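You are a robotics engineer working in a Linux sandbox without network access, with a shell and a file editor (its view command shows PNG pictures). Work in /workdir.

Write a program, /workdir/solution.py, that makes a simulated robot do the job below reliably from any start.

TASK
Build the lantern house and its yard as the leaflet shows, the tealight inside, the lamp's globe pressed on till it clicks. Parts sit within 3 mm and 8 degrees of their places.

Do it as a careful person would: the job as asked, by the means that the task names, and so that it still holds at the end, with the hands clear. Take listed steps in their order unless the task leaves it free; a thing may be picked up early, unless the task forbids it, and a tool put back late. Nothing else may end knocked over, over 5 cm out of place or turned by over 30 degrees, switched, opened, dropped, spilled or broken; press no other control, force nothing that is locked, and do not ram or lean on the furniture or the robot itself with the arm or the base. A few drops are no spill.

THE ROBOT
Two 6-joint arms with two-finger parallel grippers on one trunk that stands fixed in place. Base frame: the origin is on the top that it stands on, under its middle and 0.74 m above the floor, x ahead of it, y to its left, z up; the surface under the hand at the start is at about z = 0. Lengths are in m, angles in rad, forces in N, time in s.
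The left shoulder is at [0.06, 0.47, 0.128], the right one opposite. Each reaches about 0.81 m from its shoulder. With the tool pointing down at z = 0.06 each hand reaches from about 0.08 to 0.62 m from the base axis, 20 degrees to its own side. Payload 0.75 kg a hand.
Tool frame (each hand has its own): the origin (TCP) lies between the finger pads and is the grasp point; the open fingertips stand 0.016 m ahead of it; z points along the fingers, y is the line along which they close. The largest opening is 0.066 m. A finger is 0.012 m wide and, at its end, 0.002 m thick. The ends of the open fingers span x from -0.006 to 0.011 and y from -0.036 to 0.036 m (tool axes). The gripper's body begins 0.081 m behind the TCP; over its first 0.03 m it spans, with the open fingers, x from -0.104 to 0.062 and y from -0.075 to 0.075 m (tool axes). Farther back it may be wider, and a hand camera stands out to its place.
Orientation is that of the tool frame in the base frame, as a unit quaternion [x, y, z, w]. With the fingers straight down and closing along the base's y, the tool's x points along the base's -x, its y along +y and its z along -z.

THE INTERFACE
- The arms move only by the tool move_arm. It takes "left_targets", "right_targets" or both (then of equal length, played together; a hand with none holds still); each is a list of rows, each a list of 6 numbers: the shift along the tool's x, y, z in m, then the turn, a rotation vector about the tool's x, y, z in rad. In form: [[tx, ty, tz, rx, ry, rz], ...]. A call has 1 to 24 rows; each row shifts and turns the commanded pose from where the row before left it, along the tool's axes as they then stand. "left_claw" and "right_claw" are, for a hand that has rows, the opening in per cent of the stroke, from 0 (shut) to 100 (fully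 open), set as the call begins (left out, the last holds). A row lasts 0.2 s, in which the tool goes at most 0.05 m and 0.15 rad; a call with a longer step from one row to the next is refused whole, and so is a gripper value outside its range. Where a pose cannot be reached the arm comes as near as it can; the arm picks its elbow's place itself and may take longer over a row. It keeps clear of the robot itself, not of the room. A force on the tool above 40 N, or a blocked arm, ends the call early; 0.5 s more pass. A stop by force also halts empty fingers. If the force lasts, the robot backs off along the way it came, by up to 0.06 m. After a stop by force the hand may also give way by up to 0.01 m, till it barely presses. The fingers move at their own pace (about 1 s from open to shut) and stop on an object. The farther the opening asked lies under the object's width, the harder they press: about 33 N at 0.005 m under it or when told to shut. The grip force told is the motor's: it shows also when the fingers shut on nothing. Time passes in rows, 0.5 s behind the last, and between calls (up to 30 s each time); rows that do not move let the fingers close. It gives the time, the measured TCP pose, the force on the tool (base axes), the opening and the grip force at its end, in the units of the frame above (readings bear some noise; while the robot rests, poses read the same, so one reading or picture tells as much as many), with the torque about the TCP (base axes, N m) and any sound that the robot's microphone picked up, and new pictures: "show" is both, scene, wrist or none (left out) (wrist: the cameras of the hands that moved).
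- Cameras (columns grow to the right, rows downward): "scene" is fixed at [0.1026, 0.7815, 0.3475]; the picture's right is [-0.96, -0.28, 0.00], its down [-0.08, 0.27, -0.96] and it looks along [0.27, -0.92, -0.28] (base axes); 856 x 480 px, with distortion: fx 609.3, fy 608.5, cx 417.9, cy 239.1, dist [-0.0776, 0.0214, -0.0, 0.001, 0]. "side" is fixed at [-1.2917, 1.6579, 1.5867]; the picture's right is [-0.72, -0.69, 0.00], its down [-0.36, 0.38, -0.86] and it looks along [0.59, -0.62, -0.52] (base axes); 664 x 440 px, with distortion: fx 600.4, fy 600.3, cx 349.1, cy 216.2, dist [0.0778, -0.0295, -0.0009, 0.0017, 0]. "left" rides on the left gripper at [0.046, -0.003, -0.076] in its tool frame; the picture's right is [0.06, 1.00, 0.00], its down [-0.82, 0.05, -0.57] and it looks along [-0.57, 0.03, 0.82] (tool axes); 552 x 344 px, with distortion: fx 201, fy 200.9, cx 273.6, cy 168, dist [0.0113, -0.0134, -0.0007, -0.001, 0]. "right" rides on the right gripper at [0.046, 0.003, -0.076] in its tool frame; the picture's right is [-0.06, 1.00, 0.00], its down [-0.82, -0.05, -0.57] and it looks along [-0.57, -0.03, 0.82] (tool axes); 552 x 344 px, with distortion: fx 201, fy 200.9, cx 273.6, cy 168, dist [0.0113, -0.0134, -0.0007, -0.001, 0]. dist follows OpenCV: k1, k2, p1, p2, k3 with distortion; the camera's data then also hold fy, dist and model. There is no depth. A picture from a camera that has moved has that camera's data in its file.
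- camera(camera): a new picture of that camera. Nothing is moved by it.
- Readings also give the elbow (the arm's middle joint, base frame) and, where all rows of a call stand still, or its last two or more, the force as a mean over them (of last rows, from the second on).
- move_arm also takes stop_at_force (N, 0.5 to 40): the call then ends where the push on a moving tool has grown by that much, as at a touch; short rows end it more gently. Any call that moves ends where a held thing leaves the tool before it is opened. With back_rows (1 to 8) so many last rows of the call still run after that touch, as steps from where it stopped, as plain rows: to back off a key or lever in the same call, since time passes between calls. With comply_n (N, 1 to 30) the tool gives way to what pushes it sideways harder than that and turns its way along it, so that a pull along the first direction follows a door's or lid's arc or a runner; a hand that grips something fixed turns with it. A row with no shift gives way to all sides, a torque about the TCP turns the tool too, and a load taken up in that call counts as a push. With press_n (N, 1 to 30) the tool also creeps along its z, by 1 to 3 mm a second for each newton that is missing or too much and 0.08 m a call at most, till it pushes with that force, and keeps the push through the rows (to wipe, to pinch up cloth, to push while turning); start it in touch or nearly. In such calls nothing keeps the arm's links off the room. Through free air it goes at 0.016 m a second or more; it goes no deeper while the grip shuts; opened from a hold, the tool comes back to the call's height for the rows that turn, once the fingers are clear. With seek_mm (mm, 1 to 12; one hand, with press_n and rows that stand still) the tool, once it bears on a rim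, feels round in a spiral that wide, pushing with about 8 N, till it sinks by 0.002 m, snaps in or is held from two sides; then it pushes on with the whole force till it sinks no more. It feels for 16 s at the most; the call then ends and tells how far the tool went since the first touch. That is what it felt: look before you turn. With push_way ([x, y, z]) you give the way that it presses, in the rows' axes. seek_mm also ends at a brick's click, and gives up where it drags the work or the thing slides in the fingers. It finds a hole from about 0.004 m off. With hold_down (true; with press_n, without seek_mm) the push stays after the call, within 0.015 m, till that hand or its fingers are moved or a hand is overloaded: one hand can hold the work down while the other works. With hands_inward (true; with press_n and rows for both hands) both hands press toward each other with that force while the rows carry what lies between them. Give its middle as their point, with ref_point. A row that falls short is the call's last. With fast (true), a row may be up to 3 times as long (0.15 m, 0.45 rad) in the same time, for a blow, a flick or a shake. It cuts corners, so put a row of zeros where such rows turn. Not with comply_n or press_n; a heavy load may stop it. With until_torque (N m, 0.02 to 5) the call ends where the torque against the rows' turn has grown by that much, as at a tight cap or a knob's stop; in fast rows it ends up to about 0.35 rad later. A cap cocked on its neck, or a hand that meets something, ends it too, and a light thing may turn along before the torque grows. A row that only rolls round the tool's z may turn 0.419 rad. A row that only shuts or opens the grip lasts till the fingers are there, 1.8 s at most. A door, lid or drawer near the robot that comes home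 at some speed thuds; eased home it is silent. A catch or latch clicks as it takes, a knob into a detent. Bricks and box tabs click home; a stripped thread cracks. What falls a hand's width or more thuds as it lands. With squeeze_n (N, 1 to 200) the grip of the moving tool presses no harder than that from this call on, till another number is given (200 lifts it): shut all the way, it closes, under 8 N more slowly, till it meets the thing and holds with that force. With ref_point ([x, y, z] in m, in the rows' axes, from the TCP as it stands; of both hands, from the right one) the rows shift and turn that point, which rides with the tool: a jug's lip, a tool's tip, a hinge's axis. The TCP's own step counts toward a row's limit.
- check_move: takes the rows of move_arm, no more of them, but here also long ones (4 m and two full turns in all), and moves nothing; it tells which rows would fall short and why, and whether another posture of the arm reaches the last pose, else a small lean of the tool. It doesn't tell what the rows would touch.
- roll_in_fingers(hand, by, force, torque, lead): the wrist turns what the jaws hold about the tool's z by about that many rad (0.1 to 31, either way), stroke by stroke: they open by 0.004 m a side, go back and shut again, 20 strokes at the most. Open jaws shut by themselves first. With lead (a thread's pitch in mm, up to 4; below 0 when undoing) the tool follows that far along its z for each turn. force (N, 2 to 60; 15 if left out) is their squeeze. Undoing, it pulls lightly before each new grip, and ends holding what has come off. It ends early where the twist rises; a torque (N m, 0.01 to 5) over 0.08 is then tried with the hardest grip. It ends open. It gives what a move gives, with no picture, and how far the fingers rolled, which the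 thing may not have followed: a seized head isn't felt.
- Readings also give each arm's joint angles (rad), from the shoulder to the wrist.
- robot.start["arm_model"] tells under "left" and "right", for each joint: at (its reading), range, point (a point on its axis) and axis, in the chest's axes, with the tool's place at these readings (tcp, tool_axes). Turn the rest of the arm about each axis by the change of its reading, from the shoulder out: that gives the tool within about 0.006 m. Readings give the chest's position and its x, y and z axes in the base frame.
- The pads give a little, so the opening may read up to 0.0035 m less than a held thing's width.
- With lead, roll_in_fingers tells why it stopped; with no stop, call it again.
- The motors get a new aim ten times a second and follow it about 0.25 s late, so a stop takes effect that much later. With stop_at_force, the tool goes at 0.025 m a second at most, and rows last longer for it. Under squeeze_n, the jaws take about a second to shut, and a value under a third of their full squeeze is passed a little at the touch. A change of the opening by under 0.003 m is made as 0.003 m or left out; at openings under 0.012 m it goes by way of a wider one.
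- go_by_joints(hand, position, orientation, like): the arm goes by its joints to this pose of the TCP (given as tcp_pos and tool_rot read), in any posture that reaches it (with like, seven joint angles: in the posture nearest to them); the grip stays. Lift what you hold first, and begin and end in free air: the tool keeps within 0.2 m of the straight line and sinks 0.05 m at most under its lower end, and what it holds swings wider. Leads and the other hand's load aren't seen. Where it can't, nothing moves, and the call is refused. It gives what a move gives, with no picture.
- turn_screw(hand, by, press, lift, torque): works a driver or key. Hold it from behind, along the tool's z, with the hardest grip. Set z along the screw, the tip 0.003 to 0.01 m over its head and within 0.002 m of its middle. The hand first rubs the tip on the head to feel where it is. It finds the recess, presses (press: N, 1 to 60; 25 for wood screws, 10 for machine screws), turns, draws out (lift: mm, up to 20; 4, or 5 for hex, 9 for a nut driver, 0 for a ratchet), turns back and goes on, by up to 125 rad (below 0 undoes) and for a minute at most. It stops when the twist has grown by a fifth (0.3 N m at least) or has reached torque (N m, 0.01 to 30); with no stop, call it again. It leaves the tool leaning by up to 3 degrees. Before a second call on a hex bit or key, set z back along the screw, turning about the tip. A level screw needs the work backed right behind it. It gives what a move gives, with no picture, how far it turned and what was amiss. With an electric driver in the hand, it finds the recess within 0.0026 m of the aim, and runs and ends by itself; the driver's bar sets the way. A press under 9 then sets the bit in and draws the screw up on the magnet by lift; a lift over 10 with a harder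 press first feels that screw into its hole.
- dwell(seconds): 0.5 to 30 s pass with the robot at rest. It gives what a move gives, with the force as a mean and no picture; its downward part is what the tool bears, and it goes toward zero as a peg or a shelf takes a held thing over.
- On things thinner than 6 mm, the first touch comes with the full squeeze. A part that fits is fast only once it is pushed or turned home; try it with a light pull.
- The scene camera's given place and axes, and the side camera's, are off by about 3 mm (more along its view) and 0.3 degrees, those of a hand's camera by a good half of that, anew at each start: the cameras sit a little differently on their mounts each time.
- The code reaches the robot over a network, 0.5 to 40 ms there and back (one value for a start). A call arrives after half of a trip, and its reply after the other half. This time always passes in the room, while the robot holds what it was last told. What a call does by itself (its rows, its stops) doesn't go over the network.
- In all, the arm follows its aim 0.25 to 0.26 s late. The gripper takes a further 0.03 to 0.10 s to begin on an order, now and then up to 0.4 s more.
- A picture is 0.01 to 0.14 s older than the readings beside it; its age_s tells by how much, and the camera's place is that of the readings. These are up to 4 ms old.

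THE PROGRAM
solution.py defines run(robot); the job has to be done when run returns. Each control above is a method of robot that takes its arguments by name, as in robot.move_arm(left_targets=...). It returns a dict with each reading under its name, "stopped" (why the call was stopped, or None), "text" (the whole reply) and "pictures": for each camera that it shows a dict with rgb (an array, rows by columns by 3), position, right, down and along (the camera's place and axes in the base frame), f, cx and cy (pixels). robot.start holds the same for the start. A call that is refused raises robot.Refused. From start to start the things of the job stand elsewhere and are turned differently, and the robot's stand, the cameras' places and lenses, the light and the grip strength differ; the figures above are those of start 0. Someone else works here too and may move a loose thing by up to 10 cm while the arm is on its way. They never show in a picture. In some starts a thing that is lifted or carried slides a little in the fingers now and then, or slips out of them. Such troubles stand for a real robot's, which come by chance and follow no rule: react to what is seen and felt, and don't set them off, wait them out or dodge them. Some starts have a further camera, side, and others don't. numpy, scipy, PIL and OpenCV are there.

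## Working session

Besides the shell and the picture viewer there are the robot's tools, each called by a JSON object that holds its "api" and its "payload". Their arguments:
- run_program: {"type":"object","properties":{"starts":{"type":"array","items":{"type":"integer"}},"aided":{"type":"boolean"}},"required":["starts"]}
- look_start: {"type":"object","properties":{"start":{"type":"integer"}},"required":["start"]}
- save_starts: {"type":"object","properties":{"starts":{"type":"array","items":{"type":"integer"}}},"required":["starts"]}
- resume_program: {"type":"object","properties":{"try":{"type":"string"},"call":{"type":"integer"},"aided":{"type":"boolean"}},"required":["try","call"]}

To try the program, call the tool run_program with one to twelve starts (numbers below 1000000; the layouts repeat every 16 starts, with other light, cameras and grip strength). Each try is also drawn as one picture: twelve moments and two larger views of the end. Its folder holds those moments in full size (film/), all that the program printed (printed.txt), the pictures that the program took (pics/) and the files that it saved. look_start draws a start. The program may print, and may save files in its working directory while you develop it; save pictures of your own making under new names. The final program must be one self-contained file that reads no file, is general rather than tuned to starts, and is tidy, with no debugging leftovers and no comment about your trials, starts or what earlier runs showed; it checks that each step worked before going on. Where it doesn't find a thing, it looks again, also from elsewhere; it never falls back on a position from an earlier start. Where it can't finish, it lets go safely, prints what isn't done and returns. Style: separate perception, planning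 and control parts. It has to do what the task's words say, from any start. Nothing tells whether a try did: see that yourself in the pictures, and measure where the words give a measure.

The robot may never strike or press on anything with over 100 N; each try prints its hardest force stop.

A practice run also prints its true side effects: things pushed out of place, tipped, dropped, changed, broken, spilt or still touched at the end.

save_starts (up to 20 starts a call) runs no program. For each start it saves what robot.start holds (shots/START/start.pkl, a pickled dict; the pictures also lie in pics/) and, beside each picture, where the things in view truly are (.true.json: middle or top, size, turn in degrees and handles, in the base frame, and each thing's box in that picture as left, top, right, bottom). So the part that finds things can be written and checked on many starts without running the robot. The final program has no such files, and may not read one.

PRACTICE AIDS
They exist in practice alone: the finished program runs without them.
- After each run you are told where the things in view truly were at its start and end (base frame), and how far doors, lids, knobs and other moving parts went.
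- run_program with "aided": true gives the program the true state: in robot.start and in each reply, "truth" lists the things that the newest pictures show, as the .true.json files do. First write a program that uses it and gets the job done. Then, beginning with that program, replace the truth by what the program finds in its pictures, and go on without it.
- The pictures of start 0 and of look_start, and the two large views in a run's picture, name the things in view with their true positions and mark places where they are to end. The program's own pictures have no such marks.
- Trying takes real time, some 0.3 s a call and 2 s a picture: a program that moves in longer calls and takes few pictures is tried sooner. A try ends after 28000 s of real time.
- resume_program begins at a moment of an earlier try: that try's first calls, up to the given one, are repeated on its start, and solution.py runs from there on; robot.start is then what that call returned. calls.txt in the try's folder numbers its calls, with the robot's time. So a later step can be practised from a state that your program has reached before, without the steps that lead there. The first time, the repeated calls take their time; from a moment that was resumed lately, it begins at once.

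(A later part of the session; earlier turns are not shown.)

```bash
cd /workdir; cat dev/p10_scout.py dev/p9_control.py
```

```text
from p9_control import *
#--
# =====================================================================================
# Control: the two arms together, and looking about with their cameras
# =====================================================================================

PARKED = {"left": np.array([-0.55, 0, 1.25, 0, 1.6, 0]), "right": np.array([0.55, 0, 1.25, 0, 1.6, 0])}
OVERVIEWS = (("left", (-60, 250, 30), (-1, 0, 1.5), 170), ("left", (-20, 80, 30), (-1, 1, 1), 170),
             ("left", (-230, 60, 10), Z, 270), ("left", (-240, -30, 10), (0, 0.7, 1), 240),
             ("right", (-60, -250, 30), (-1, 0, 1.5), 170), ("right", (-20, -40, 30), (-1, -1, 1), 170),
             ("right", (-260, -110, 10), Z, 270), ("right", (-200, -330, 10), Z, 270))
INSPECTIONS = (("left", (-10, 50, 70), (-1, 1, 0.9), 200), ("right", (0, -50, 70), (-1, -1, 0.9), 200))
# How far a resting part may have slid, spun, risen and tilted since it was measured
NUDGED, SEATED, LEANING = (1.5, 3, 0.4, 2), (0.5, 1, 2, 1.2), (0.7, 2, 0.4, 2)


def from_way(way):
    """A viewpoint's cost, for seeing a thing from one direction."""
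    return lambda ways, distances: distances / 200 + np.linalg.norm(ways - unit(way), axis=1)


def askance(way):
    """A viewpoint's cost, for seeing a thing from another direction than this, and not too low."""
    return lambda ways, distances: distances / 150 + 2 * np.abs(ways @ way - 0.4) + np.abs(ways[:, 2] - 0.6)


class Crew:
    """The two arms, which keep out of each other's way."""

    def __init__(self, robot, world, planner):
        self.world, self.planner = world, planner
        self.arms = {side: Arm(robot, world, planner, side) for side in SIDES}

    def parked(self, side):
        """Takes an arm out of the way if it has a clear route, and tells whether it is."""
        return np.abs(self.arms[side].meant - PARKED[side]).max() < 0.05 or self.arms[side].go(PARKED[side])

    def park(self, side):
        """Takes an arm out of the way; the other one goes first if it has to."""
        if not (self.parked(side) or self.parked(opposite(side)) and self.parked(side)):
            raise Trouble(f"no clear way back for the {side} arm")

    def home(self):
        """Finds the commanded poses anew after a stop, which may have changed those of both arms."""
        if any(arm.astray for arm in self.arms.values()):
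            for side in SIDES:
                self.arms[side].astray = True
                self.park(side)
            for side in SIDES:
                self.arms[side].home(PARKED[side])

    def go(self, side, posture, opening=None):
        """Sends an arm to a posture, with the other one out of the way."""
        self.park(opposite(side))
        if not (self.arms[side].go(posture, opening) or self.parked(side) and self.arms[side].go(posture, opening)):
            raise Trouble(f"no clear way for the {side} arm")

    def observe(self, side, targets, cost, nearest=110.0, beside=()):
        """A view of some points from a good place, or None. The other arm may yet take the postures given."""
        mover, other = self.planner.mover(side), self.planner.mover(opposite(side))
        mover.other = np.concatenate([mover.other, *(balls for q in beside for balls in other.bodies(q)[1:])])
        for posture in islice(self.planner.viewpoints(mover, targets, cost, nearest), 4):
            if self.arms[side].go(posture):
                return self.arms[side].look()
        return None

    def heard_click(self):
        return any(arm.clicks for arm in self.arms.values())

    def side_of(self, point):
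        """The hand that is best placed to look at a point: a free one, else the nearer."""
        busy = [part.hand.side for part in self.world.parts if part.hand]
        return opposite(busy[0]) if busy else SIDES[int(point[1] < self.world.trunk[1, 3])]


class Scout:
    """Finds parts and measures them."""

    def __init__(self, world, planner, crew):
        self.world, self.planner, self.crew = world, planner, crew

    def find(self, views, part, guess=None):
        """Looks for a part in these views and tells whether it is there."""
        fit = find_part(views, part, self.planner.room([part]), self.planner.rng, guess)
        note('find', part.name, fit and (fit.merit, fit.match, fit.count, apply(fit.pose, part.kind.middle), fit.pose[:3, 2]))  #dbg
        if fit:
            part.place = fit.pose
        return bool(fit)

    def overview(self, side, target, way, nearest):
        self.crew.park(opposite(side))
        return self.crew.observe(side, target, from_way(way), nearest)

    def survey(self):
        """Looks over the whole table, which calibrates the arms, and finds the loose parts, the biggest first."""
        views = [view for view in (self.overview(*entry) for entry in OVERVIEWS) if view]
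        for part in sorted((part for part in self.world.parts if part.place is None), key=lambda part: -part.kind.radius):
            fits = []
            for view in views:
                view.others.update({p.name: (p.kind.shape, p.place) for p in self.world.parts if p.place is not None})
                if view.eye[0] < -100 and not any(fit.match > 0.75 and fit.merit > 2 for fit in fits):
                    fits += filter(None, [find_part([view], part, self.planner.room([part]), self.planner.rng)])
            if fits:
                part.place = max(fits, key=lambda fit: fit.merit).pose
            elif part.kind is ROOF:
                self.locate(part)
                part.measured = False
            note('survey', part.name, [(round(f.merit, 2), round(f.match, 2), apply(f.pose, part.kind.middle).round()) for f in fits])  #dbg

    def confirm(self, part):
        """Measures a part in two close views, and tells whether it is about where it is thought to be."""
        views = self.close_views(part)
        part.measured = bool(views) and self.find(views, part, part.place)
        return part.measured

    def search(self, part, looks=14):
        """Looks for a lost part, first about where it was last seen, then where it has not looked yet."""
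        spots = np.mgrid[tuple(slice(low, high, 25) for low, high in SEARCH_AREA.T)].reshape(2, -1).T
        spots = np.c_[spots, self.planner.room().heights_at(spots) + 8]
        chance = np.where(spots[:, 0] < -100, 0.06, 0.03) * (spots[:, 2] < 100)
        if part.last_seen is not None:
            chance *= 1 + 25 * np.exp(-np.sum((spots - part.last_seen)[:, :2] ** 2, axis=1) / 150 ** 2)
        nearness = np.exp(-np.sum((spots[:, None, :2] - spots[:, :2]) ** 2, axis=2) / 70 ** 2)
        for _ in range(looks):
            best = (nearness @ chance * (spots[:, 2] < 40)).argmax()
            way = Z + 0.3 * self.planner.rng.normal(size=3) * (1, 1, 0)
            view = self.overview(self.crew.side_of(spots[best]), spots[best] + 10 * Z, way, 220)
            chance *= 1 - 0.6 * nearness[best]
            if view:
                chance[view.shows(spots, 380)] *= 0.15
                if self.find([view], part) and self.confirm(part):
                    return True
                part.place = None
        return False

    def close_views(self, part):
        side, nearest = self.crew.side_of(part.middle), 105 + part.kind.radius
        self.crew.park(opposite(side))
        first = self.crew.observe(side, part.middle, from_way(Z), nearest)
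        way = unit(first.eye - part.middle) if first else Z
        return list(filter(None, [first, self.crew.observe(side, part.middle, askance(way), nearest)]))

    def locate(self, part):
        """Makes sure that a resting part's pose is known well enough to plan a grip."""
        if part.measured or part.place is not None and self.confirm(part):
            return
        believed = part.place
        part.lose()
        if not self.search(part):
            part.place = believed
            raise Trouble(f"the {part.name} was not found")

    def refit(self, part, views, spread, sure=LEAST_MATCH):
        """Measures a resting part anew, and tells whether the views allow that it is there."""
        fit = fit_resting(views, part, part.place, self.planner.room([part]), spread, True)
        if fit.expected >= 20 and fit.match >= sure:
            part.place = fit.pose
            if part.kind is ROOF and peg_lead(views, part, part.place) < -12:
                part.lose(part.place @ turn(Z, 180))
                raise Trouble("the roof's peg is at the other end")
        return fit.expected < 20 or fit.match >= LEAST_MATCH

    def check(self, part, views, spread, sure=LEAST_MATCH):
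        """As refit; views that speak against a place call for a closer look, unless that has borne it out."""
        if not self.refit(part, views, spread, sure):
            if part.doubted_at is None or np.linalg.norm(part.middle - part.doubted_at) > 4:
                part.doubted_at, part.measured = part.middle, False
                raise Trouble(f"the {part.name} does not seem to be where it was")

    def refit_held(self, part, views):
        """Measures how a part sits in the fingers, between which it may have slid and swung."""
        tool = inverse(part.in_hand)
        axes = adjoint(pose(rotation=tool[:3, :3]))
        fits = []
        for spread in (spread_of((3, 0.8, 3), (2, 6, 2)), spread_of((6, 1.2, 6), (3, 18, 3))):
            if not fits or fits[0].match < 0.65:
                fits.append(fit_part(views, part, part.pose, axes @ spread @ axes.T, apply(tool, PINCH), True))
        fit = max(fits, key=Fit.support)
        if fit.match < LEAST_MATCH:
            raise Trouble(f"the {part.name} was not seen in the fingers")
        part.in_hand = inverse(part.hand.tool) @ fit.pose

    def refit_hole(self, part, view):
        """Measures which way the hole of the globe in the fingers points, and tells whether the view shows it."""
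        place = fit_part([view], part, part.pose, spread_of(3, 0.1), search=True).pose
        place, shown = turned_to_hole([view], part, place)
        fit = fit_part([view], part, place, spread_of(1, 6))
        note('hole', shown, fit.match, angle_between(fit.pose[:3, 2], part.pose[:3, 2]))  #dbg
        if shown and fit.match > LEAST_MATCH:
            part.in_hand = inverse(part.hand.tool) @ pose(part.pose[:3, 3], fit.pose[:3, :3])
        return shown and fit.match > LEAST_MATCH

    def inspect(self):
        """Looks over what has been built; a part that is not seen in its place has to be located anew."""
        views = list(filter(None, (self.overview(*entry) for entry in INSPECTIONS)))
        for part in self.world.parts:
            if part.placed and part.kind is not TEALIGHT and views:
                part.measured &= self.refit(part, views, SEATED, np.inf)
from p8_grips import *
#--
# =====================================================================================
# Control: moving an arm with soft, sticking joints
# =====================================================================================

CLAW_PERCENT, CLAW_OPENING = (0, 10, 25, 50, 75, 100), (0, 5.9, 16.1, 33, 49.1, 66)
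LAG = np.array([[-3, -28, -8, -4, -8, -4], [2, 14, 6, 4, 4, 4]]) / 1000
STIFFNESS = np.array([200.0, 205.0, 340.0, 45.0, 110.0, 20.0])
RUN_UP = np.array([6, 7, 7, 8, 8, 8]) / 1000


class Arm:
    """Drives one arm. Each joint stops short of its aim by a lag that depends on the way it last turned.

    `meant` is the posture that the arm was last sent to, and `aim` the one commanded for that.
    `bias` is the shift that makes up for what is left of the error at the present place.
    After a stop the arm is `astray`: the pose that the robot commands is not exactly known.
    """

    def __init__(self, robot, world, planner, side):
        self.robot, self.world, self.planner, self.side = robot, world, planner, side
        self.hand, self.reply, self.clicks, self.sag = world.hands[side], robot.start, 0, None
        self.restart()

    def restart(self):
        self.commanded, self.aim, self.meant = self.hand.reading, self.hand.q, self.hand.q
        self.sense, self.bias, self.astray = np.full(6, 0.5), np.zeros(3), True

    def home(self, posture):
        """Comes to a free posture, always in the same way: the lag there repeats, which tells the commanded pose."""
        for _ in range(1 if self.sag is None else 2):
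            self.follow([posture - 0.06])
            self.follow([posture])
            if self.sag is None:
                self.sag = inverse(self.commanded) @ self.hand.reading
            note('home', self.side, vec(to_vector(inverse(self.commanded @ self.sag) @ self.hand.reading)))  #dbg
            self.commanded = self.hand.reading @ inverse(self.sag)
            self.aim = self.hand.chain.solve(self.commanded)
        self.astray = False

    def send(self, aims, opening=None, **options):
        """Leads the aim through these postures, a row each."""
        for chunk in chunks(aims, 24):
            targets = [self.commanded, *self.hand.chain.forward(np.array(chunk))]
            rows = [(to_vector(inverse(a) @ b) / (1000, 1000, 1000, 1, 1, 1)).tolist() for a, b in zip(targets, targets[1:])]
            claw = {} if opening is None else {self.side + "_claw": float(np.interp(opening, CLAW_OPENING, CLAW_PERCENT))}
            try:
                self.reply = self.robot.move_arm(**{self.side + "_targets": rows}, **claw, **options)
            except self.robot.Refused as refusal:
                self.aim, self.meant = self.hand.chain.solve(self.commanded), self.hand.q
                raise Trouble(f"the {self.side} arm refused a move: {refusal}") from None
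            self.commanded, self.aim = targets[-1], chunk[-1]
            self.world.read(self.reply)
            self.clicks += any(sound in str(self.reply.get("heard")) for sound in ("snap", "click"))
            note(*extra(self.reply))  #dbg
            if self.reply["stopped"] or "as far as the arm can" in self.reply["text"]:
                self.restart()
                raise Trouble(f"the {self.side} arm was stopped: {self.reply['stopped'] or 'out of reach'}")
            for part in self.world.parts:
                if part.hand and not part.hand.holds(part):
                    raise Trouble(f"the {part.name} slipped out of the fingers")

    def rows(self, corners, step):
        """Postures through the corners, evenly spaced but slower at both ends."""
        corners = np.array(corners)
        fine = np.concatenate([np.linspace(a, b, 30, endpoint=False) for a, b in zip(corners, corners[1:])] + [corners[-1:]])
        tools = self.hand.chain.forward(fine)
        moves = np.linalg.inv(tools[:-1]) @ tools[1:]
        lengths = np.maximum(np.linalg.norm(moves[:, :3, 3], axis=1) / step,
                             Rotation.from_matrix(moves[:, :3, :3]).magnitude() / min(0.135, step / 150))
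        run = np.r_[0, np.cumsum(lengths + 1e-9)]
        shares = [1.0] if run[-1] < 0.3 else [0.5, *[1.0] * max(0, int(np.ceil(run[-1] - 1.2))), 0.5, 0.2]
        marks = np.cumsum(shares) / np.sum(shares) * run[-1]
        return np.array([np.interp(marks, run, joint) for joint in fine.T]).T

    def lead(self):
        """By how much the aim has to lead the joints."""
        lag = LAG.copy()
        lag[0, 1] = 0.006 - 0.0038 * self.hand.chain.loads(self.meant)[1]
        return lag[0] + self.sense * (lag[1] - lag[0])

    def aims(self, postures, step):
        """The aims that lead the joints through postures in straight lines."""
        corners = [self.aim]
        for goal in postures:
            start, self.meant = self.meant, goal
            self.sense = np.clip(self.sense + (goal - start) / 0.004, 0, 1)
            corners += [start + 0.1 * (goal - start) + self.lead(), goal + self.lead()]
        self.aim = corners[-1]
        return self.rows(corners, step)

    def follow(self, postures, step=38.0, **options):
        self.send(self.aims(postures, step), **options)

    def go(self, posture, opening=None):
        """Takes a clear route to a posture, if there is one."""
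        widest = max(self.hand.opening, opening or 0)
        route = self.planner.mover(self.side, widest).route(self.hand.q, posture, self.planner.rng)
        if route is not None:
            self.bias = np.zeros(3)
            self.follow(route, opening=opening)
        return route is not None

    def line(self, tool, step=20.0, **options):
        """Moves the tool in a straight line."""
        here = self.hand.calibration.tool(self.meant) @ self.hand.correction()
        move = to_vector(inverse(here) @ pose(self.bias) @ tool)
        count = 1 + int(np.linalg.norm(move * (1, 1, 1, 200, 200, 200)) / 25)
        self.follow(self.hand.solve(np.array([here @ from_vector(move * k / count) for k in range(1, count + 1)])), step, **options)

    def miss(self, tool, point=PINCH):
        """How far a point that rides with the tool is from where this pose has it."""
        return apply(self.hand.tool, point) - apply(tool, point)

    def approach(self, tool, tolerance, point=PINCH, way=-Z, rounds=6):
        """Comes to a pose along one way, over and over, till it gets there within the tolerance.

        Every joint takes a run-up, always from the same side, so that its lag repeats.
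        """
        start, goal = self.hand.solve(np.array([pose(-8 * way) @ tool, tool]))
        run_up = np.copysign(np.maximum(np.abs(goal - start), RUN_UP), goal - start)
        if way[2] < -0.7:
            run_up[1] = max(goal[1] - start[1], 0.016)
        for count in range(rounds):
            goal = self.hand.solve(pose(self.bias) @ tool)
            back = self.aims([goal - run_up], 20)
            self.send(np.concatenate([back, back[-1:], self.aims([goal], 12)]))
            miss = self.miss(tool, point)
            note("miss", miss)  #dbg
            along = miss @ way
            if np.hypot(np.linalg.norm(miss - along * way), 0.4 * along) < tolerance * (1 + 0.15 * count):
                break
            self.bias = np.clip(self.bias - (0.7 if count else 1.0) * miss, -8, 8)

    def wiggle(self, tool, shifts):
        """Shakes the tool about a pose."""
        tools = np.array([pose(self.bias + offset) @ tool for offset in (*shifts, 0)])
        self.send(np.concatenate([self.aims([q], 4) for q in self.hand.solve(tools)]))

    def push(self, force):
        """Leads the aim on by as much as makes the tool push with this force, where it is blocked."""
        tool, points, axes = self.hand.calibration.links(self.meant)
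        torques = np.cross(apply(tool, PINCH) - points, force) / 1000
        self.send(self.rows([self.aim, self.meant + self.lead() + np.sum(torques * axes, 1) / STIFFNESS], 8))

    def grip(self, opening):
        self.send([self.aim] * 3, opening)

    def look(self):
        self.send([self.aim], show="wrist")
        view = self.world.view(self.side, self.reply["pictures"][self.side])
        keep(view, self.world, self.side)  #dbg
        return view
```

```bash
cd /workdir; cat dev/p7_planning.py; head -20 runs/036_start174/calls.txt | cut -c1-250
```

```text
from p6_finding import *
#--
# =====================================================================================
# Planning: free room, routes and viewpoints
# =====================================================================================

CELL = 2.0
MAP_ORIGIN, MAP_SIZE = np.array([-560.0, -660.0]), (420, 660)
MARGINS = (26.0, 18.0, 12.0, 8.0, 5.0, 3.0, 1.0, 0.0)
ELBOW_REACH_Y = 525.0
# The radii and heights of the zone about an arm's base that the robot keeps its hand out of, roughly
KEEP_OUT = ((118, 91), (45, 176))


class Trouble(Exception):
    """A step that did not work out."""


def heights_of(shape, place):
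    """The cells of the map that a shape covers, and its height over each."""
    corners = apply(place, np.concatenate([solid.quads.reshape(-1, 3) for solid in shape.solids]))
    low, high = (np.clip((edge[:2] - MAP_ORIGIN) / CELL + pad, 0, MAP_SIZE).astype(int)
                 for edge, pad in ((corners.min(0), 0), (corners.max(0), 2)))
    cells = np.s_[low[0]:high[0], low[1]:high[1]]
    grid = np.mgrid[cells].transpose(1, 2, 0) * CELL + MAP_ORIGIN
    above = np.array([*corners.mean(0)[:2], 1e5])
    rays = (np.c_[grid.reshape(-1, 2), np.zeros(grid[..., 0].size)] - above) / above[2]
    depth = shape.cast(apply(inverse(place), above), rays @ place[:3, :3])[0]
    return cells, np.maximum(above[2] - depth, 0).reshape(grid.shape[:2])


def surface_points(corners, spacing):
    """Points on the surface of a solid given by the four corners of each of its two ends."""
    a = np.array(corners, float)[:, (0, 1, 3, 2)].reshape(2, 2, 2, 3)
    steps = [np.linspace(0, 1, 2 + int(np.linalg.norm(np.diff(a, axis=k), axis=-1).mean() / spacing)) for k in range(3)]
    grid = np.stack(np.meshgrid(*steps), -1).reshape(-1, 3)
    u, v, w = (np.c_[1 - t, t] for t in grid[((grid == 0) | (grid == 1)).any(1)].T)
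    return np.einsum("ni,nj,nk,ijkx->nx", u, v, w, a)


def block_points(x, y, length, width, low, high, spacing):
    return surface_points([[(*p, z) for p in rectangle(x, y, length, width)] for z in (low, high)], spacing)


FINGER_POINTS = np.concatenate([surface_points([finger_section(FINGERTIP), finger_section(-8)], 4),
                                surface_points([finger_section(-8), finger_section(-43)], 7),
                                block_points(0, 16.5, 52, 23, -73, -43, 11)])
BODY_POINTS = np.concatenate([block_points(*size, 16) for size in HAND_BLOCKS])
FINGER_BALLS = np.array([(3, 1, 11, 7), (2, 3, 1, 10), (1, 7, -13, 15), (0, 12, -32, 23), (0, 16, -57, 29)], float)
BODY_BALLS = np.array([(0, -55, -85, 31), (0, -19, -85, 33), (0, 19, -85, 33), (0, 55, -85, 31), (46, 0, -91, 24),
                       (-82, 0, -109, 36), (-40, 0, -114, 26), (0, 0, -122, 38), (0, 0, -162, 38)], float)


def finger_points(opening):
    finger = FINGER_POINTS + (0, opening / 2, 0)
    return np.concatenate([finger, finger * (1, -1, 1)])


def hand_balls(opening):
    finger = FINGER_BALLS + (0, opening / 2, 0, 0)
    return np.concatenate([finger, finger * (1, -1, 1, 1), BODY_BALLS])


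def gap_between(a, b):
    """The least gap between two sets of balls, (..., n, 4) and (..., m, 4)."""
    apart = a[..., :, None, :3] - b[..., None, :, :3]
    return (np.sqrt(np.einsum("...i,...i", apart, apart)) - a[..., :, None, 3] - b[..., None, :, 3]).min((-2, -1))


def chunks(items, size):
    return [items[first:first + size] for first in range(0, len(items), size)]


def with_radius(points, radius):
    return np.concatenate([points, np.broadcast_to(radius, points.shape[:-1])[..., None]], -1)


class Room:
    """The heights of all that stands on the table, grown by several margins and at least up to a floor."""

    def __init__(self, heights, floor):
        self.heights, heights = heights, np.maximum(heights, floor)
        self.grown = [cv2.dilate(heights, np.ones((2 * int(np.ceil(m / CELL)) + 1,) * 2, np.uint8)).ravel() + m
                      for m in MARGINS]

    @staticmethod
    def cells(points):
        i, j = (np.clip((points[..., k] - MAP_ORIGIN[k]) / CELL + 0.5, 0, MAP_SIZE[k] - 1).astype(np.int32) for k in (0, 1))
        return i * MAP_SIZE[1] + j

    def heights_at(self, points):
        return self.heights.ravel()[self.cells(points)]

    def clearance(self, points):
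        """The widest margin that all points of each set, (sets, n, 3), keep."""
        cells, z = self.cells(points).ravel(), points[..., 2].ravel()
        out, within = np.full(len(points), MARGINS[0]), np.arange(len(z))
        for grown, less in zip(self.grown, (*MARGINS[1:], -1)):
            within = within[z[within] < grown[cells[within]]]
            out[within // points.shape[1]] = less
        return out


class Mover:
    """One arm as the planner sees it: its opening and load, and the room and the other arm to keep clear of."""

    def __init__(self, hand, room, opening, load=None, other=None):
        self.hand, self.room, self.other = hand, room, other
        self.points = np.concatenate([finger_points(opening), BODY_POINTS])
        self.balls = self.bare = hand_balls(opening)
        if load is not None:
            kind, in_hand = load
            self.points = np.concatenate([self.points, apply(in_hand, kind.points)])
            self.balls = np.concatenate([[(*apply(in_hand, kind.middle), kind.radius)], self.balls])

    def bodies(self, q):
        """The tool's poses, and balls that cover the hand and the arm."""
        tool, joints, _ = self.hand.calibration.links(q)
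        share = np.linspace(0, 1, 7)[:, None]
        shoulder, elbow, wrist = (joints[..., k, None, :] for k in (1, 2, 4))
        links = np.concatenate([with_radius(shoulder + share * (elbow - shoulder), np.r_[75, [48] * 6]),
                                with_radius(elbow + share[1:] * (wrist - elbow), 36)], -2)
        return tool, with_radius(placed_points(tool, self.balls[:, :3]), self.balls[:, 3]), links

    def off_base(self, q):
        """How far the hand is outside the zone about its arm's base."""
        chain = self.hand.chain
        balls = placed_points(chain.forward(q), self.bare[:, :3])
        out = np.linalg.norm(balls[..., :2] - chain.shoulder[:2], axis=-1)
        gaps = np.min([np.maximum(out - radius, balls[..., 2] - height) for radius, height in KEEP_OUT], axis=0)
        return (gaps - 1.2 * self.bare[:, 3]).min(-1)

    def ease(self, q):
        """About how many radians each posture is from the joints' ends, singular postures and the arm's base."""
        chain = self.hand.chain
        room = np.minimum(q - chain.limits[:, 0], chain.limits[:, 1] - q).min(-1) - 0.08
        room = np.minimum(room, np.minimum(q[..., 2] - chain.straight - 0.3, q[..., 4] - 0.25))
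        room = np.minimum(room, np.interp(self.off_base(q), (-60, -20, 0, 100), (-0.4, -0.06, 0, 1.5)))
        elbow = self.hand.calibration.links(q)[1][..., 2, :]
        return np.minimum(room, np.minimum((ELBOW_REACH_Y - np.abs(elbow[..., 1])) / 100, q[..., 1] + 0.55))

    def clearance(self, q):
        """The least gap to anything, for an array of postures."""
        tool, hand, links = self.bodies(q)
        gap = self.room.clearance(placed_points(tool, self.points))
        gap = np.minimum(gap, self.room.clearance(links[:, 8:, :3] - (0, 0, 36)))
        gap = np.minimum(gap, gap_between(hand[:, :-2], links[:, :-2]) + 10)
        return np.minimum(gap, self.apart(q))

    def apart(self, q):
        """The gap to the other arm, less a margin."""
        if self.other is None:
            return np.full(len(q), np.inf)
        return gap_between(np.concatenate(self.bodies(q)[1:], -2), self.other) - 10

    def in_sight(self, eyes, target, free=12.0):
        """From which of these places a point is hidden neither by the room nor by the other arm."""
        line = target + np.linspace(0, 1, 80)[:, None] ** 1.5 * (eyes[:, None] - target)
        hidden = line[..., 2] < self.room.heights_at(line)
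        if self.other is not None:
            balls = self.other[np.linalg.norm(self.other[:, :3] - target, axis=1) > self.other[:, 3]]
            hidden |= (np.linalg.norm(line[:, :, None] - balls[:, :3], axis=3) < 0.8 * balls[:, 3]).any(2)
        return ~(hidden & (np.linalg.norm(line - target, axis=2) > free)).any(1)

    def travel(self, a, b):
        """About how many millimetres the hand goes between postures."""
        return np.linalg.norm((b - a) * (450, 450, 350, 170, 200, 110), axis=-1)

    def backed_off(self, tool, way, least=15):
        """The tool's pose as far back along a way as it takes to be clear, and can be reached."""
        tools = np.array([pose(-back * way) @ tool for back in range(least, least + 100, 5)])
        q = self.hand.solve(tools)
        ease, apart = self.ease(q), self.apart(q)
        reached = np.logical_and.accumulate((ease >= min(0, ease[0] - 0.01)) & (apart >= min(0, apart[0] - 3)))
        return tools[np.minimum(self.clearance(q[reached]), 12).argmax()]

    def route(self, start, goal, rng):
        """Postures that lead from one to the other, in straight lines of the joints, or None."""
        ends = np.array([start, goal])
        end_gaps, end_off, end_ease = self.clearance(ends), self.off_base(ends), min(0, self.ease(ends).min())
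        known = {}

        def free(i, j):
            if (i, j) not in known:
                line = np.linspace(nodes[i], nodes[j], 2 + int(self.travel(nodes[i], nodes[j]) / 14))
                away = np.maximum(self.travel(line[:, None], ends) - 15 - 5 * np.clip(end_gaps, 3, 12), 0)
                needed = np.minimum((end_gaps - 0.1 + 0.12 * away).min(1), 17.9)
                known[i, j] = (self.ease(line).min() >= end_ease - 0.05 and (self.clearance(line) >= needed).all()
                               and (self.off_base(line) >= np.minimum((end_off - 1 + 0.12 * away).min(1), 5)).all())
            return known[i, j]

        nodes = ends
        if end_gaps[1] < 0 or self.ease(goal) < -0.13:
            return None
        if free(0, 1):
            return [goal]
        between = start + rng.choice([0, 0.5, 1], (600, 1)) * (goal - start)
        tools = self.hand.calibration.tool(between + rng.normal(size=(600, 6)) * rng.uniform(0, 0.3, (600, 1)))
        tools[:, :3, 3] += rng.normal(size=(600, 3)) * (25, 25, 0) + rng.uniform(20, 150, (600, 1)) * Z
        tools[:, :3, 3] += rng.uniform(0, 0.3, (600, 1)) * (self.bodies(start)[2][0, :3] - tools[:, :3, 3]) * (1, 1, 0)
        lifted = [end - (0, angle, 0, 0, 0, 0) for end in ends for angle in (0.06, 0.1, 0.15, 0.22, 0.3)]
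        vias = np.concatenate([lifted, self.hand.calibration.solve(tools)])
        vias = vias[self.ease(vias) > 0]
        nodes = np.concatenate([ends, vias[self.clearance(vias) >= 18][:120]])
        out, home = self.travel(start, nodes), self.travel(nodes, goal)
        lengths = (out[:, None] + self.travel(nodes[:, None], nodes) + home + 60 * (1 - np.eye(len(nodes))))[2:, 2:]
        for k in np.argsort(lengths, axis=None)[:4000]:
            i, j = np.add(np.unravel_index(k, lengths.shape), 2)
            if free(0, i) and free(j, 1) and (i == j or free(i, j)):
                return [*nodes[[i] if i == j else [i, j]], goal]
            if len(known) > 500:
                break
        return None


class Planner:
    def __init__(self, world):
        self.world, self.rng = world, np.random.default_rng(0)
        x, y = np.mgrid[:MAP_SIZE[0], :MAP_SIZE[1]] * CELL + MAP_ORIGIN[:, None, None]
        easel = np.where((x > 124) & (np.abs(y) < 430), np.minimum(6 + 1.7 * (x - 124), 340), 0)
        cloths = np.where((y > 408) & (x > -170) | (y < -408) & (x > np.maximum(-165, -112 + 0.6 * (y + 408))), 70, 0)
        walls = np.where((x > 270) | (np.abs(y) > 590), 2000, 0)
        self.ground = np.max([easel, cloths, walls], axis=0).astype(np.float32)
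        bases = [(ARM_BASE, world.trunk @ pose(hand.chain.shoulder)) for hand in world.hands.values()]
        for shape, place in [(shape, EYE) for shape in FIXTURES.values()] + bases + [(TRUNK, world.trunk)]:
            cells, heights = heights_of(shape, place)
            self.ground[cells] = np.maximum(self.ground[cells], heights)
        self.covers, self.rooms = {}, {}

    def room(self, without=()):
        """The room as it stands, but for what is held and the given parts."""
        parts = [part for part in self.world.parts if part.place is not None and not part.hand and part not in without]
        floor = 80 if any(part.kind is ROOF and part.pose is None for part in self.world.parts) else 0
        keys = (*((part.name, part.place.round(1).tobytes()) for part in parts), floor)
        if keys not in self.rooms:
            heights = self.ground.copy()
            for part, key in zip(parts, keys):
                if key not in self.covers:
                    self.covers[key] = heights_of(part.kind.shape, part.place)
                cells, cover = self.covers[key]
                heights[cells] = np.maximum(heights[cells], cover)
            self.rooms = {**dict(list(self.rooms.items())[-3:]), keys: Room(heights, floor)}
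        return self.rooms[keys]

    def mover(self, side, opening=None, without=(), alone=False):
        """An arm with what it holds now."""
        hand = self.world.hands[side]
        load = next(((part.kind, part.in_hand) for part in self.world.parts if part.hand is hand), None)
        mover = Mover(hand, self.room(without), hand.opening if opening is None else opening, load)
        if not alone:
            other = self.mover(opposite(side), without=without, alone=True)
            mover.other = np.concatenate(other.bodies(other.hand.q)[1:])
        return mover

    def viewpoints(self, mover, targets, cost, nearest=110.0, count=12000):
        """Postures, best first, from which a hand's camera sees some points beyond its fingers.

        cost(ways, distances) rates the directions from the points to the camera.
        """
        rng, calibration, targets = self.rng, mover.hand.calibration, np.reshape(targets, (-1, 3))
        ways = unit(rng.normal(size=(count, 3)))
        ways[:, 2] = np.abs(ways[:, 2])
        distance = nearest + 300 * rng.random(count) ** 2
        spot = unit(np.c_[rng.uniform(-0.4, 0.4, count), rng.uniform(-0.52, -0.33, count), np.ones(count)])
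        across = unit(np.cross(ways, rng.normal(size=(count, 3))))
        right = unit(np.cross(Y, spot))
        cameras = np.tile(EYE, (count, 1, 1))
        cameras[:, :3, :3] = (np.stack([across, np.cross(-ways, across), -ways], 2)
                              @ np.stack([right, np.cross(spot, right), spot], 1))
        cameras[:, :3, 3] = targets.mean(0) + ways * distance[:, None]
        q = calibration.solve(cameras @ inverse(calibration.mount))
        index = np.flatnonzero(mover.ease(q) > 0.05)
        index = index[np.argsort(cost(ways[index], distance[index]) + mover.travel(mover.hand.q, q[index]) / 800)]
        for chunk in chunks(index, 150):
            for target in targets:
                chunk = chunk[mover.in_sight(cameras[chunk, :3, 3], target)]
            if len(chunk):
                yield from q[chunk[mover.clearance(q[chunk]) >= 18]]
1 11.4 s move_arm
2 13.1 s move_arm
3 15.4 s move_arm
4 31.1 s move_arm
5 32.9 s move_arm
6 35.1 s move_arm
7 36.7 s move_arm
8 38.4 s move_arm
9 40.1 s move_arm
10 42.2 s move_arm
11 43.6 s move_arm
12 44.3 s move_arm
13 45.1 s move_arm
14 45.8 s move_arm
15 46.8 s move_arm
16 47.5 s move_arm
17 48.3 s move_arm
18 49.0 s move_arm
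19 49.7 s move_arm
20 50.5 s move_arm
```

```bash
cd /workdir; cat dev/p11_job.py
```

```text
from p10_scout import *
#--
# =====================================================================================
# Control: the job
# =====================================================================================

ALLOWED_HEIGHT = 2.0
WIGGLE = np.array([(0.5, 1, 0), (-0.5, -1, 0), (-1, 0.5, 0), (1, -0.5, 0)])
DITHER = ((0, 0), (0, 0), (0.3, 0.3), (-0.3, -0.3), (-0.5, 0.5), (0.5, -0.5))
PECKS = ((0, 0), (2.5, 0), (-2.5, 0), (0, 2.5), (0, -2.5), (5, 0), (-5, 0))


class Handler:
    """The single acts with a part: taking it up, passing it on, setting it in and pressing it home."""

    def __init__(self, world, planner, crew, scout):
        self.world, self.planner, self.crew, self.scout = world, planner, crew, scout
        self.arms, self.transfers = crew.arms, Transfers(world, planner)

    def arms_for(self, part):
        """The arm that holds a part, and the other one."""
        return self.arms[part.hand.side], self.arms[opposite(part.hand.side)]

    def withdraw(self, side, way=-Z, least=20):
        arm = self.arms[side]
        arm.line(self.planner.mover(side).backed_off(arm.hand.tool, way, least))

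    def close_on(self, arm, part, width):
        """Shuts a hand on a part and checks that it got the right width of it."""
        before = arm.hand.opening
        arm.grip(0)
        note('closed', part.name, arm.hand.opening, width)  #dbg
        if abs(arm.hand.opening + 0.8 - width) > 1.5 + 0.03 * width:
            arm.grip(before)
            raise Trouble(f"the fingers missed the {part.name}")
        part.in_hand, part.hand, part.width = inverse(arm.hand.tool) @ part.pose, arm.hand, width

    def take(self, part):
        plan = self.transfers.first_grip(part)
        if plan is None:
            part.measured = False
            raise Trouble(f"no grip on the {part.name} is in reach")
        (side, index), grips = plan, GRIPS[part.kind]
        arm, grip, width = self.arms[side], grips.tools[index], grips.widths[index]
        part.tried.append(part.place @ grip)
        way = descent(part.place @ grip)
        for opening in (FULL_OPENING, grips.opening(width)):
            mover = self.planner.mover(side, opening)
            hover = arm.hand.solve(mover.backed_off(part.place @ grip, way, 35))
            if mover.off_base(hover) > -5:
                break
        self.crew.go(side, hover, opening)
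        before = part.place
        self.scout.check(part, [arm.look()], NUDGED)
        tool = part.kind.nearest(part.place, before) @ grip
        arm.grip(self.transfers.widest_opening(side, part, tool, width))
        part.measured = False
        arm.approach(pose(-14 * way) @ tool, 1.5, way=way)
        arm.approach(tool, 0.8, way=way)
        self.close_on(arm, part, width)
        self.withdraw(side, least=25)

    def hand_over(self, part, plan):
        (_, index, postures), grips = plan, GRIPS[part.kind]
        (giver, taker), grip, width = self.arms_for(part), grips.tools[index], grips.widths[index]
        for own, other in postures[:4]:
            self.crew.go(giver.side, own)
            if taker.go(other, FULL_OPENING):
                break
        else:
            raise Trouble(f"no clear way for the {taker.side} hand to take over the {part.name}")
        before, given = part.pose, part.width
        self.scout.refit_held(part, [giver.look(), taker.look()])
        taker.line(part.kind.nearest(part.pose, before) @ grip @ shift(z=-45), opening=grips.opening(width + 8))
        self.scout.refit_held(part, [giver.look(), taker.look()])
        tool = part.kind.nearest(part.pose, before) @ grip
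        try:
            taker.approach(tool @ shift(z=-25), 1.5, way=tool[:3, 2])
            taker.approach(tool, 1.0, way=tool[:3, 2])
            self.close_on(taker, part, width)
            giver.grip(grips.opening(given + 4))
        finally:
            free = self.arms_for(part)[1]
            free.line(free.hand.tool @ shift(z=-60))

    def find_hole(self, part):
        """Shows the globe in the fingers to the other hand's camera, to see which way its hole points.

        A hole that shows from no side is taken to lie under a finger.
        """
        (arm, helper), in_hand = self.arms_for(part), part.in_hand
        for way in (-in_hand[:3, 2], Z, unit(Z + 3 * X), unit(Z - 3 * X)):
            postures = self.transfers.showing(part, way)
            if postures is not None:
                self.crew.go(arm.side, postures[0])
                if helper.go(postures[1]) and self.scout.refit_hole(part, helper.look()):
                    return
        part.in_hand = pose(in_hand[:3, 3]) @ UPRIGHT

    def setting(self, part, goals=None):
        """The pose and the height of letting go that suit the present grip best, or None."""
        goals, grips = part.goal @ part.kind.turns if goals is None else goals, GRIPS[part.kind]
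        for leeway in grips.leeways:
            trials = (goals[:, None] @ leeway).reshape(-1, 4, 4)
            costs = self.transfers.setting(part.hand.side, part, trials, inverse(part.in_hand)[None], np.array([part.width]), -0.06, 0, 0.12)
            short, variant, _ = np.unravel_index(costs.argmin(), costs.shape)
            if np.isfinite(costs.min()):
                return trials[variant], grips.shorts[short]
        return None

    def bring(self, part):
        """Gets a part into a hand that can set it in, passing it on or putting it down as needed, and tells how."""
        for _ in range(5):
            if not part.hand:
                self.scout.locate(part)
                self.take(part)
            if part.kind is GLOBE and self.setting(part):
                self.find_hole(part)
            setting = self.setting(part)
            if setting:
                return setting
            plans = (self.transfers.next_grip(part.hand.side, part, inverse(part.in_hand), part.width, hops) for hops in (1, 2))
            plan = next(filter(None, plans), None)
            if plan:
                self.hand_over(part, plan)
            else:
                self.put_down(part)
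        raise Trouble(f"no grip was found with which the {part.name} can be set in")

    def watch(self, part, postures):
        """Brings the free hand's camera to where it sees what the holding hand's cannot."""
        tool = part.hand.tool
        own = unit(apply(tool, part.hand.calibration.mount[:3, 3]) - part.middle)

        def cost(ways, distances):
            facing = np.abs(ways @ tool[:3, 1])
            slant = 1.5 * (1 - facing) if part.kind.flat else np.abs(ways @ own) + np.abs(facing - 0.5)
            return distances / 150 + slant + np.abs(ways[:, 2] - 0.5)

        view = self.crew.observe(opposite(part.hand.side), [apply(part.pose, part.kind.foot + 3 * Z), part.middle], cost,
                                 100 + 0.5 * part.kind.radius, postures)
        if view is None:
            raise Trouble(f"no view of the {part.name}")
        return view

    def wiggle(self, part, place):
        """Shakes a part that stands on the rim of its place, and tells whether it went in."""
        arm, tool = self.arms_for(part)[0], place @ inverse(part.in_hand)
        for size in (0.7, 1.3):
            arm.wiggle(tool, size * WIGGLE @ place[:3, :3].T)
            note('wiggled', part.beyond(place))  #dbg
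            if part.beyond(place)[2] < 3:
                return True
        return False

    def peck(self, part, place):
        """Lifts a part that is stuck halfway a little and sets it down here and there; tells whether it went on."""
        arm, level = self.arms_for(part)[0], place @ shift(z=part.beyond(place)[2])
        for x, y in PECKS:
            for height in (3.5, -6):
                arm.line(level @ shift(x, y, height) @ inverse(part.in_hand), 10)
                note('peck', x, y, height, part.beyond(level))  #dbg
            if part.beyond(level)[2] < -3:
                return True
        return False

    def lower(self, part, path):
        """Leads a held part down a path into its place, as far as it goes with a light push."""
        arm, grips = self.arms_for(part)[0], GRIPS[part.kind]
        for place in path:
            arm.line(place @ inverse(part.in_hand), 10)
            lag = part.beyond(place)
            note('lower', place[2, 3], lag)  #dbg
            if lag[2] >= 3:
                if not (self.peck if grips.halfway(part) else self.wiggle)(part, place):
                    return
            elif grips.halfway(part):
                arm.bias[:2] -= 0.5 * lag[:2]

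    def set_in(self, part):
        goal, short = self.bring(part)
        (arm, helper), grips = self.arms_for(part), GRIPS[part.kind]
        hover = raised(goal, grips.rise + HOVER) @ inverse(part.in_hand)
        self.crew.go(arm.side, arm.hand.solve(self.planner.mover(arm.side).backed_off(hover, -Z, 0)))
        arm.line(hover)
        views = [arm.look(), self.watch(part, [arm.hand.solve(raised(goal, short) @ inverse(part.in_hand))])]
        self.scout.refit_held(part, views)
        if part.kind is GLOBE:
            arm.clicks = helper.clicks = 0
        for dither in DITHER[:3 if part.kind is GLOBE else None]:
            if part.seat:
                self.scout.check(part.seat, views, LEANING, 0.7)
            goal = part.kind.nearest(part.goal, part.pose) @ shift(*dither)
            if grips.halfway(part):
                path = [place for place in grips.entry(goal, short) if place[2, 3] < part.pose[2, 3] - 3]
            else:
                goal, short = self.setting(part, goal[None]) or (None, None)
                if goal is None:
                    raise Trouble(f"the {part.name} has slid too far in the fingers")
                first, *path = self.transfers.entry(part, goal, short)
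                arm.approach(first @ inverse(part.in_hand), 0.4, apply(part.in_hand, part.kind.foot), rounds=8)
            self.lower(part, path)
            views = [arm.look(), helper.look()]
            self.scout.refit_held(part, views)
            note('set', part.name, short, vec(part.offset()))  #dbg
            if grips.holds(part):
                break
            if not grips.halfway(part):
                arm.line(raised(goal, grips.rise + HOVER) @ inverse(part.in_hand))
                views = [arm.look(), helper.look()]
                self.scout.refit_held(part, views)
        else:
            raise Trouble(f"the {part.name} did not go in")
        part.place, part.hand, part.placed, part.doubted_at = part.kind.nearest(part.goal, goal), None, True, None
        arm.grip(grips.opening(part.width))
        self.withdraw(arm.side, descent(arm.hand.tool), 25 + short)
        self.scout.check(part, [arm.look(), helper.look()], SEATED)
        part.measured = True
        note('RESULT', part.name, part.error())  #dbg

    def press(self, part):
        """Presses a part down with the fingertips: lightly, or harder and harder till the globe clicks."""
        opening, forces = (7.0, (6, 10, 14, 18, 22, 26)) if part.kind is GLOBE else (0.0, (4, 7))
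        tips = np.array([turn(Z, a) @ turn(Y, 180 + b) @ shift(-PINCH[0], 0, -FINGERTIP)
                         for a in range(0, 360, 15) for b in (0, -15, 15, -30, 30)])

        def top():
            return pose(apply(part.place, (0, 0, 9.9 if part.kind is GLOBE else part.kind.top)))

        rated = {side: self.transfers.rate(side, part, top() @ tips, np.full(len(tips), opening), 20) + 30 * (1 + tips[:, 2, 2])
                 for side in SIDES}
        side = min(SIDES, key=lambda side: rated[side].min())
        if not np.isfinite(rated[side].min()):
            raise Trouble(f"the {part.name} cannot be pressed down")
        arm, tip = self.arms[side], tips[rated[side].argmin()]
        self.crew.go(side, arm.hand.solve(raised(top() @ tip, 20)), opening)
        self.scout.check(part, [arm.look()], SEATED)
        arm.approach(raised(top() @ tip, 3), 0.6)
        arm.line(raised(top() @ tip, -1.5))
        for force in forces:
            if not (part.kind is GLOBE and self.crew.heard_click()):
                arm.push(-force * Z)
                note('press', force, arm.miss(top() @ tip))  #dbg
        self.withdraw(side)
        self.scout.check(part, self.scout.close_views(part), SEATED)
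        note('RESULT', part.name, part.error())  #dbg

    def put_down(self, part):
        """Lets go of a held part just over a free place."""
        arm = self.arms_for(part)[0]
        tool = self.transfers.resting(part)
        self.crew.go(arm.side, arm.hand.solve(raised(tool, 30)))
        arm.approach(raised(tool, 1), 1.5)
        part.lose(part.pose)
        arm.grip(GRIPS[part.kind].opening(part.width + 4))
        self.withdraw(arm.side, descent(arm.hand.tool), 25)

    def recover(self):
        """Takes note of what has left the fingers, and gets the hands clear."""
        for part in self.world.parts:
            if part.hand and not part.hand.holds(part):
                away, below = min(((np.hypot(*part.beyond(place)[:2]), place) for place in (part.place, part.goal)), key=lambda o: o[0])
                part.lose(below if away < 50 else None)
        tight = [side for side in SIDES if self.planner.mover(side, alone=True).clearance(self.arms[side].hand.q[None])[0] < 12]
        for side in tight:
            if opposite(side) not in tight:
                self.crew.parked(opposite(side))
            self.withdraw(side)
        self.crew.home()


class Builder:
    """Goes through the leaflet, and goes back to what has not worked out."""

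    def __init__(self, robot):
        self.world = World(robot.start)
        for side in SIDES:
            self.world.view(side, robot.start["pictures"][side])
        self.planner = Planner(self.world)
        self.crew = Crew(robot, self.world, self.planner)
        self.scout = Scout(self.world, self.planner, self.crew)
        self.handler = Handler(self.world, self.planner, self.crew, self.scout)

    def persist(self, tries, step, *arguments):
        """Tries a step till it works, and tells whether it did."""
        for count in range(tries):
            try:
                if count:
                    self.handler.recover()
                step(*arguments)
                return True
            except (Trouble, ArithmeticError, LookupError, ValueError) as trouble:
                print(f"Setback: {trouble}.")
                note('TROUBLE', trouble, '' if isinstance(trouble, Trouble) else __import__('traceback').format_exc()); checkpoint(self, 'trouble')  #dbg
        return False

    def done(self, part):
        """Whether a part is known to be in its place and all the way down."""
        if not (part.placed and part.measured):
            return False
        return self.crew.heard_click() if part.kind is GLOBE else part.error()[1] < ALLOWED_HEIGHT

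    def install(self, part):
        for other in (*part.after, part):
            if not (other.hand or other.measured):
                self.scout.locate(other)
                other.placed = GRIPS[other.kind].holds(other)
            if not (other is part or other.placed):
                raise Trouble(f"the {other.name} has left its place")
        if not part.placed:
            self.handler.set_in(part)
        for _ in range(2):
            if not self.done(part):
                self.handler.press(part)
        if not self.done(part):
            part.placed = False
            raise Trouble(f"the {part.name} is not all the way down")

    def work_through(self, parts):
        """Puts in what is missing; tells whether the hands are free to go on."""
        for part in parts:
            checkpoint(self, part.name) if not self.done(part) else None  #dbg
            for tries in (7,) if part.kind.flat else (3, 4):
                if not self.done(part) and all(map(self.done, part.after)) and not self.persist(tries, self.install, part):
                    self.persist(2, self.handler.recover)
                    if part.hand and not self.persist(3, self.handler.put_down, part):
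                        return False
        return True

    def build(self):
        """Builds the kit, and returns the names of the parts that are not in their places."""
        self.persist(3, self.crew.home)
        self.persist(3, self.scout.survey)
        for _ in range(3):
            if not self.work_through(self.world.parts):
                break
            self.persist(2, self.scout.inspect)
            if all(map(self.done, self.world.parts)):
                break
        for side in SIDES:
            self.persist(2, self.crew.park, side)
        return [part.name for part in self.world.parts if not self.done(part)]


def run(robot):
    robot = Logged(robot)  #dbg
    missing = Builder(robot).build()
    print("Not done: " + ", ".join(missing) + "." if missing else "The lantern house and its yard are built.")
```

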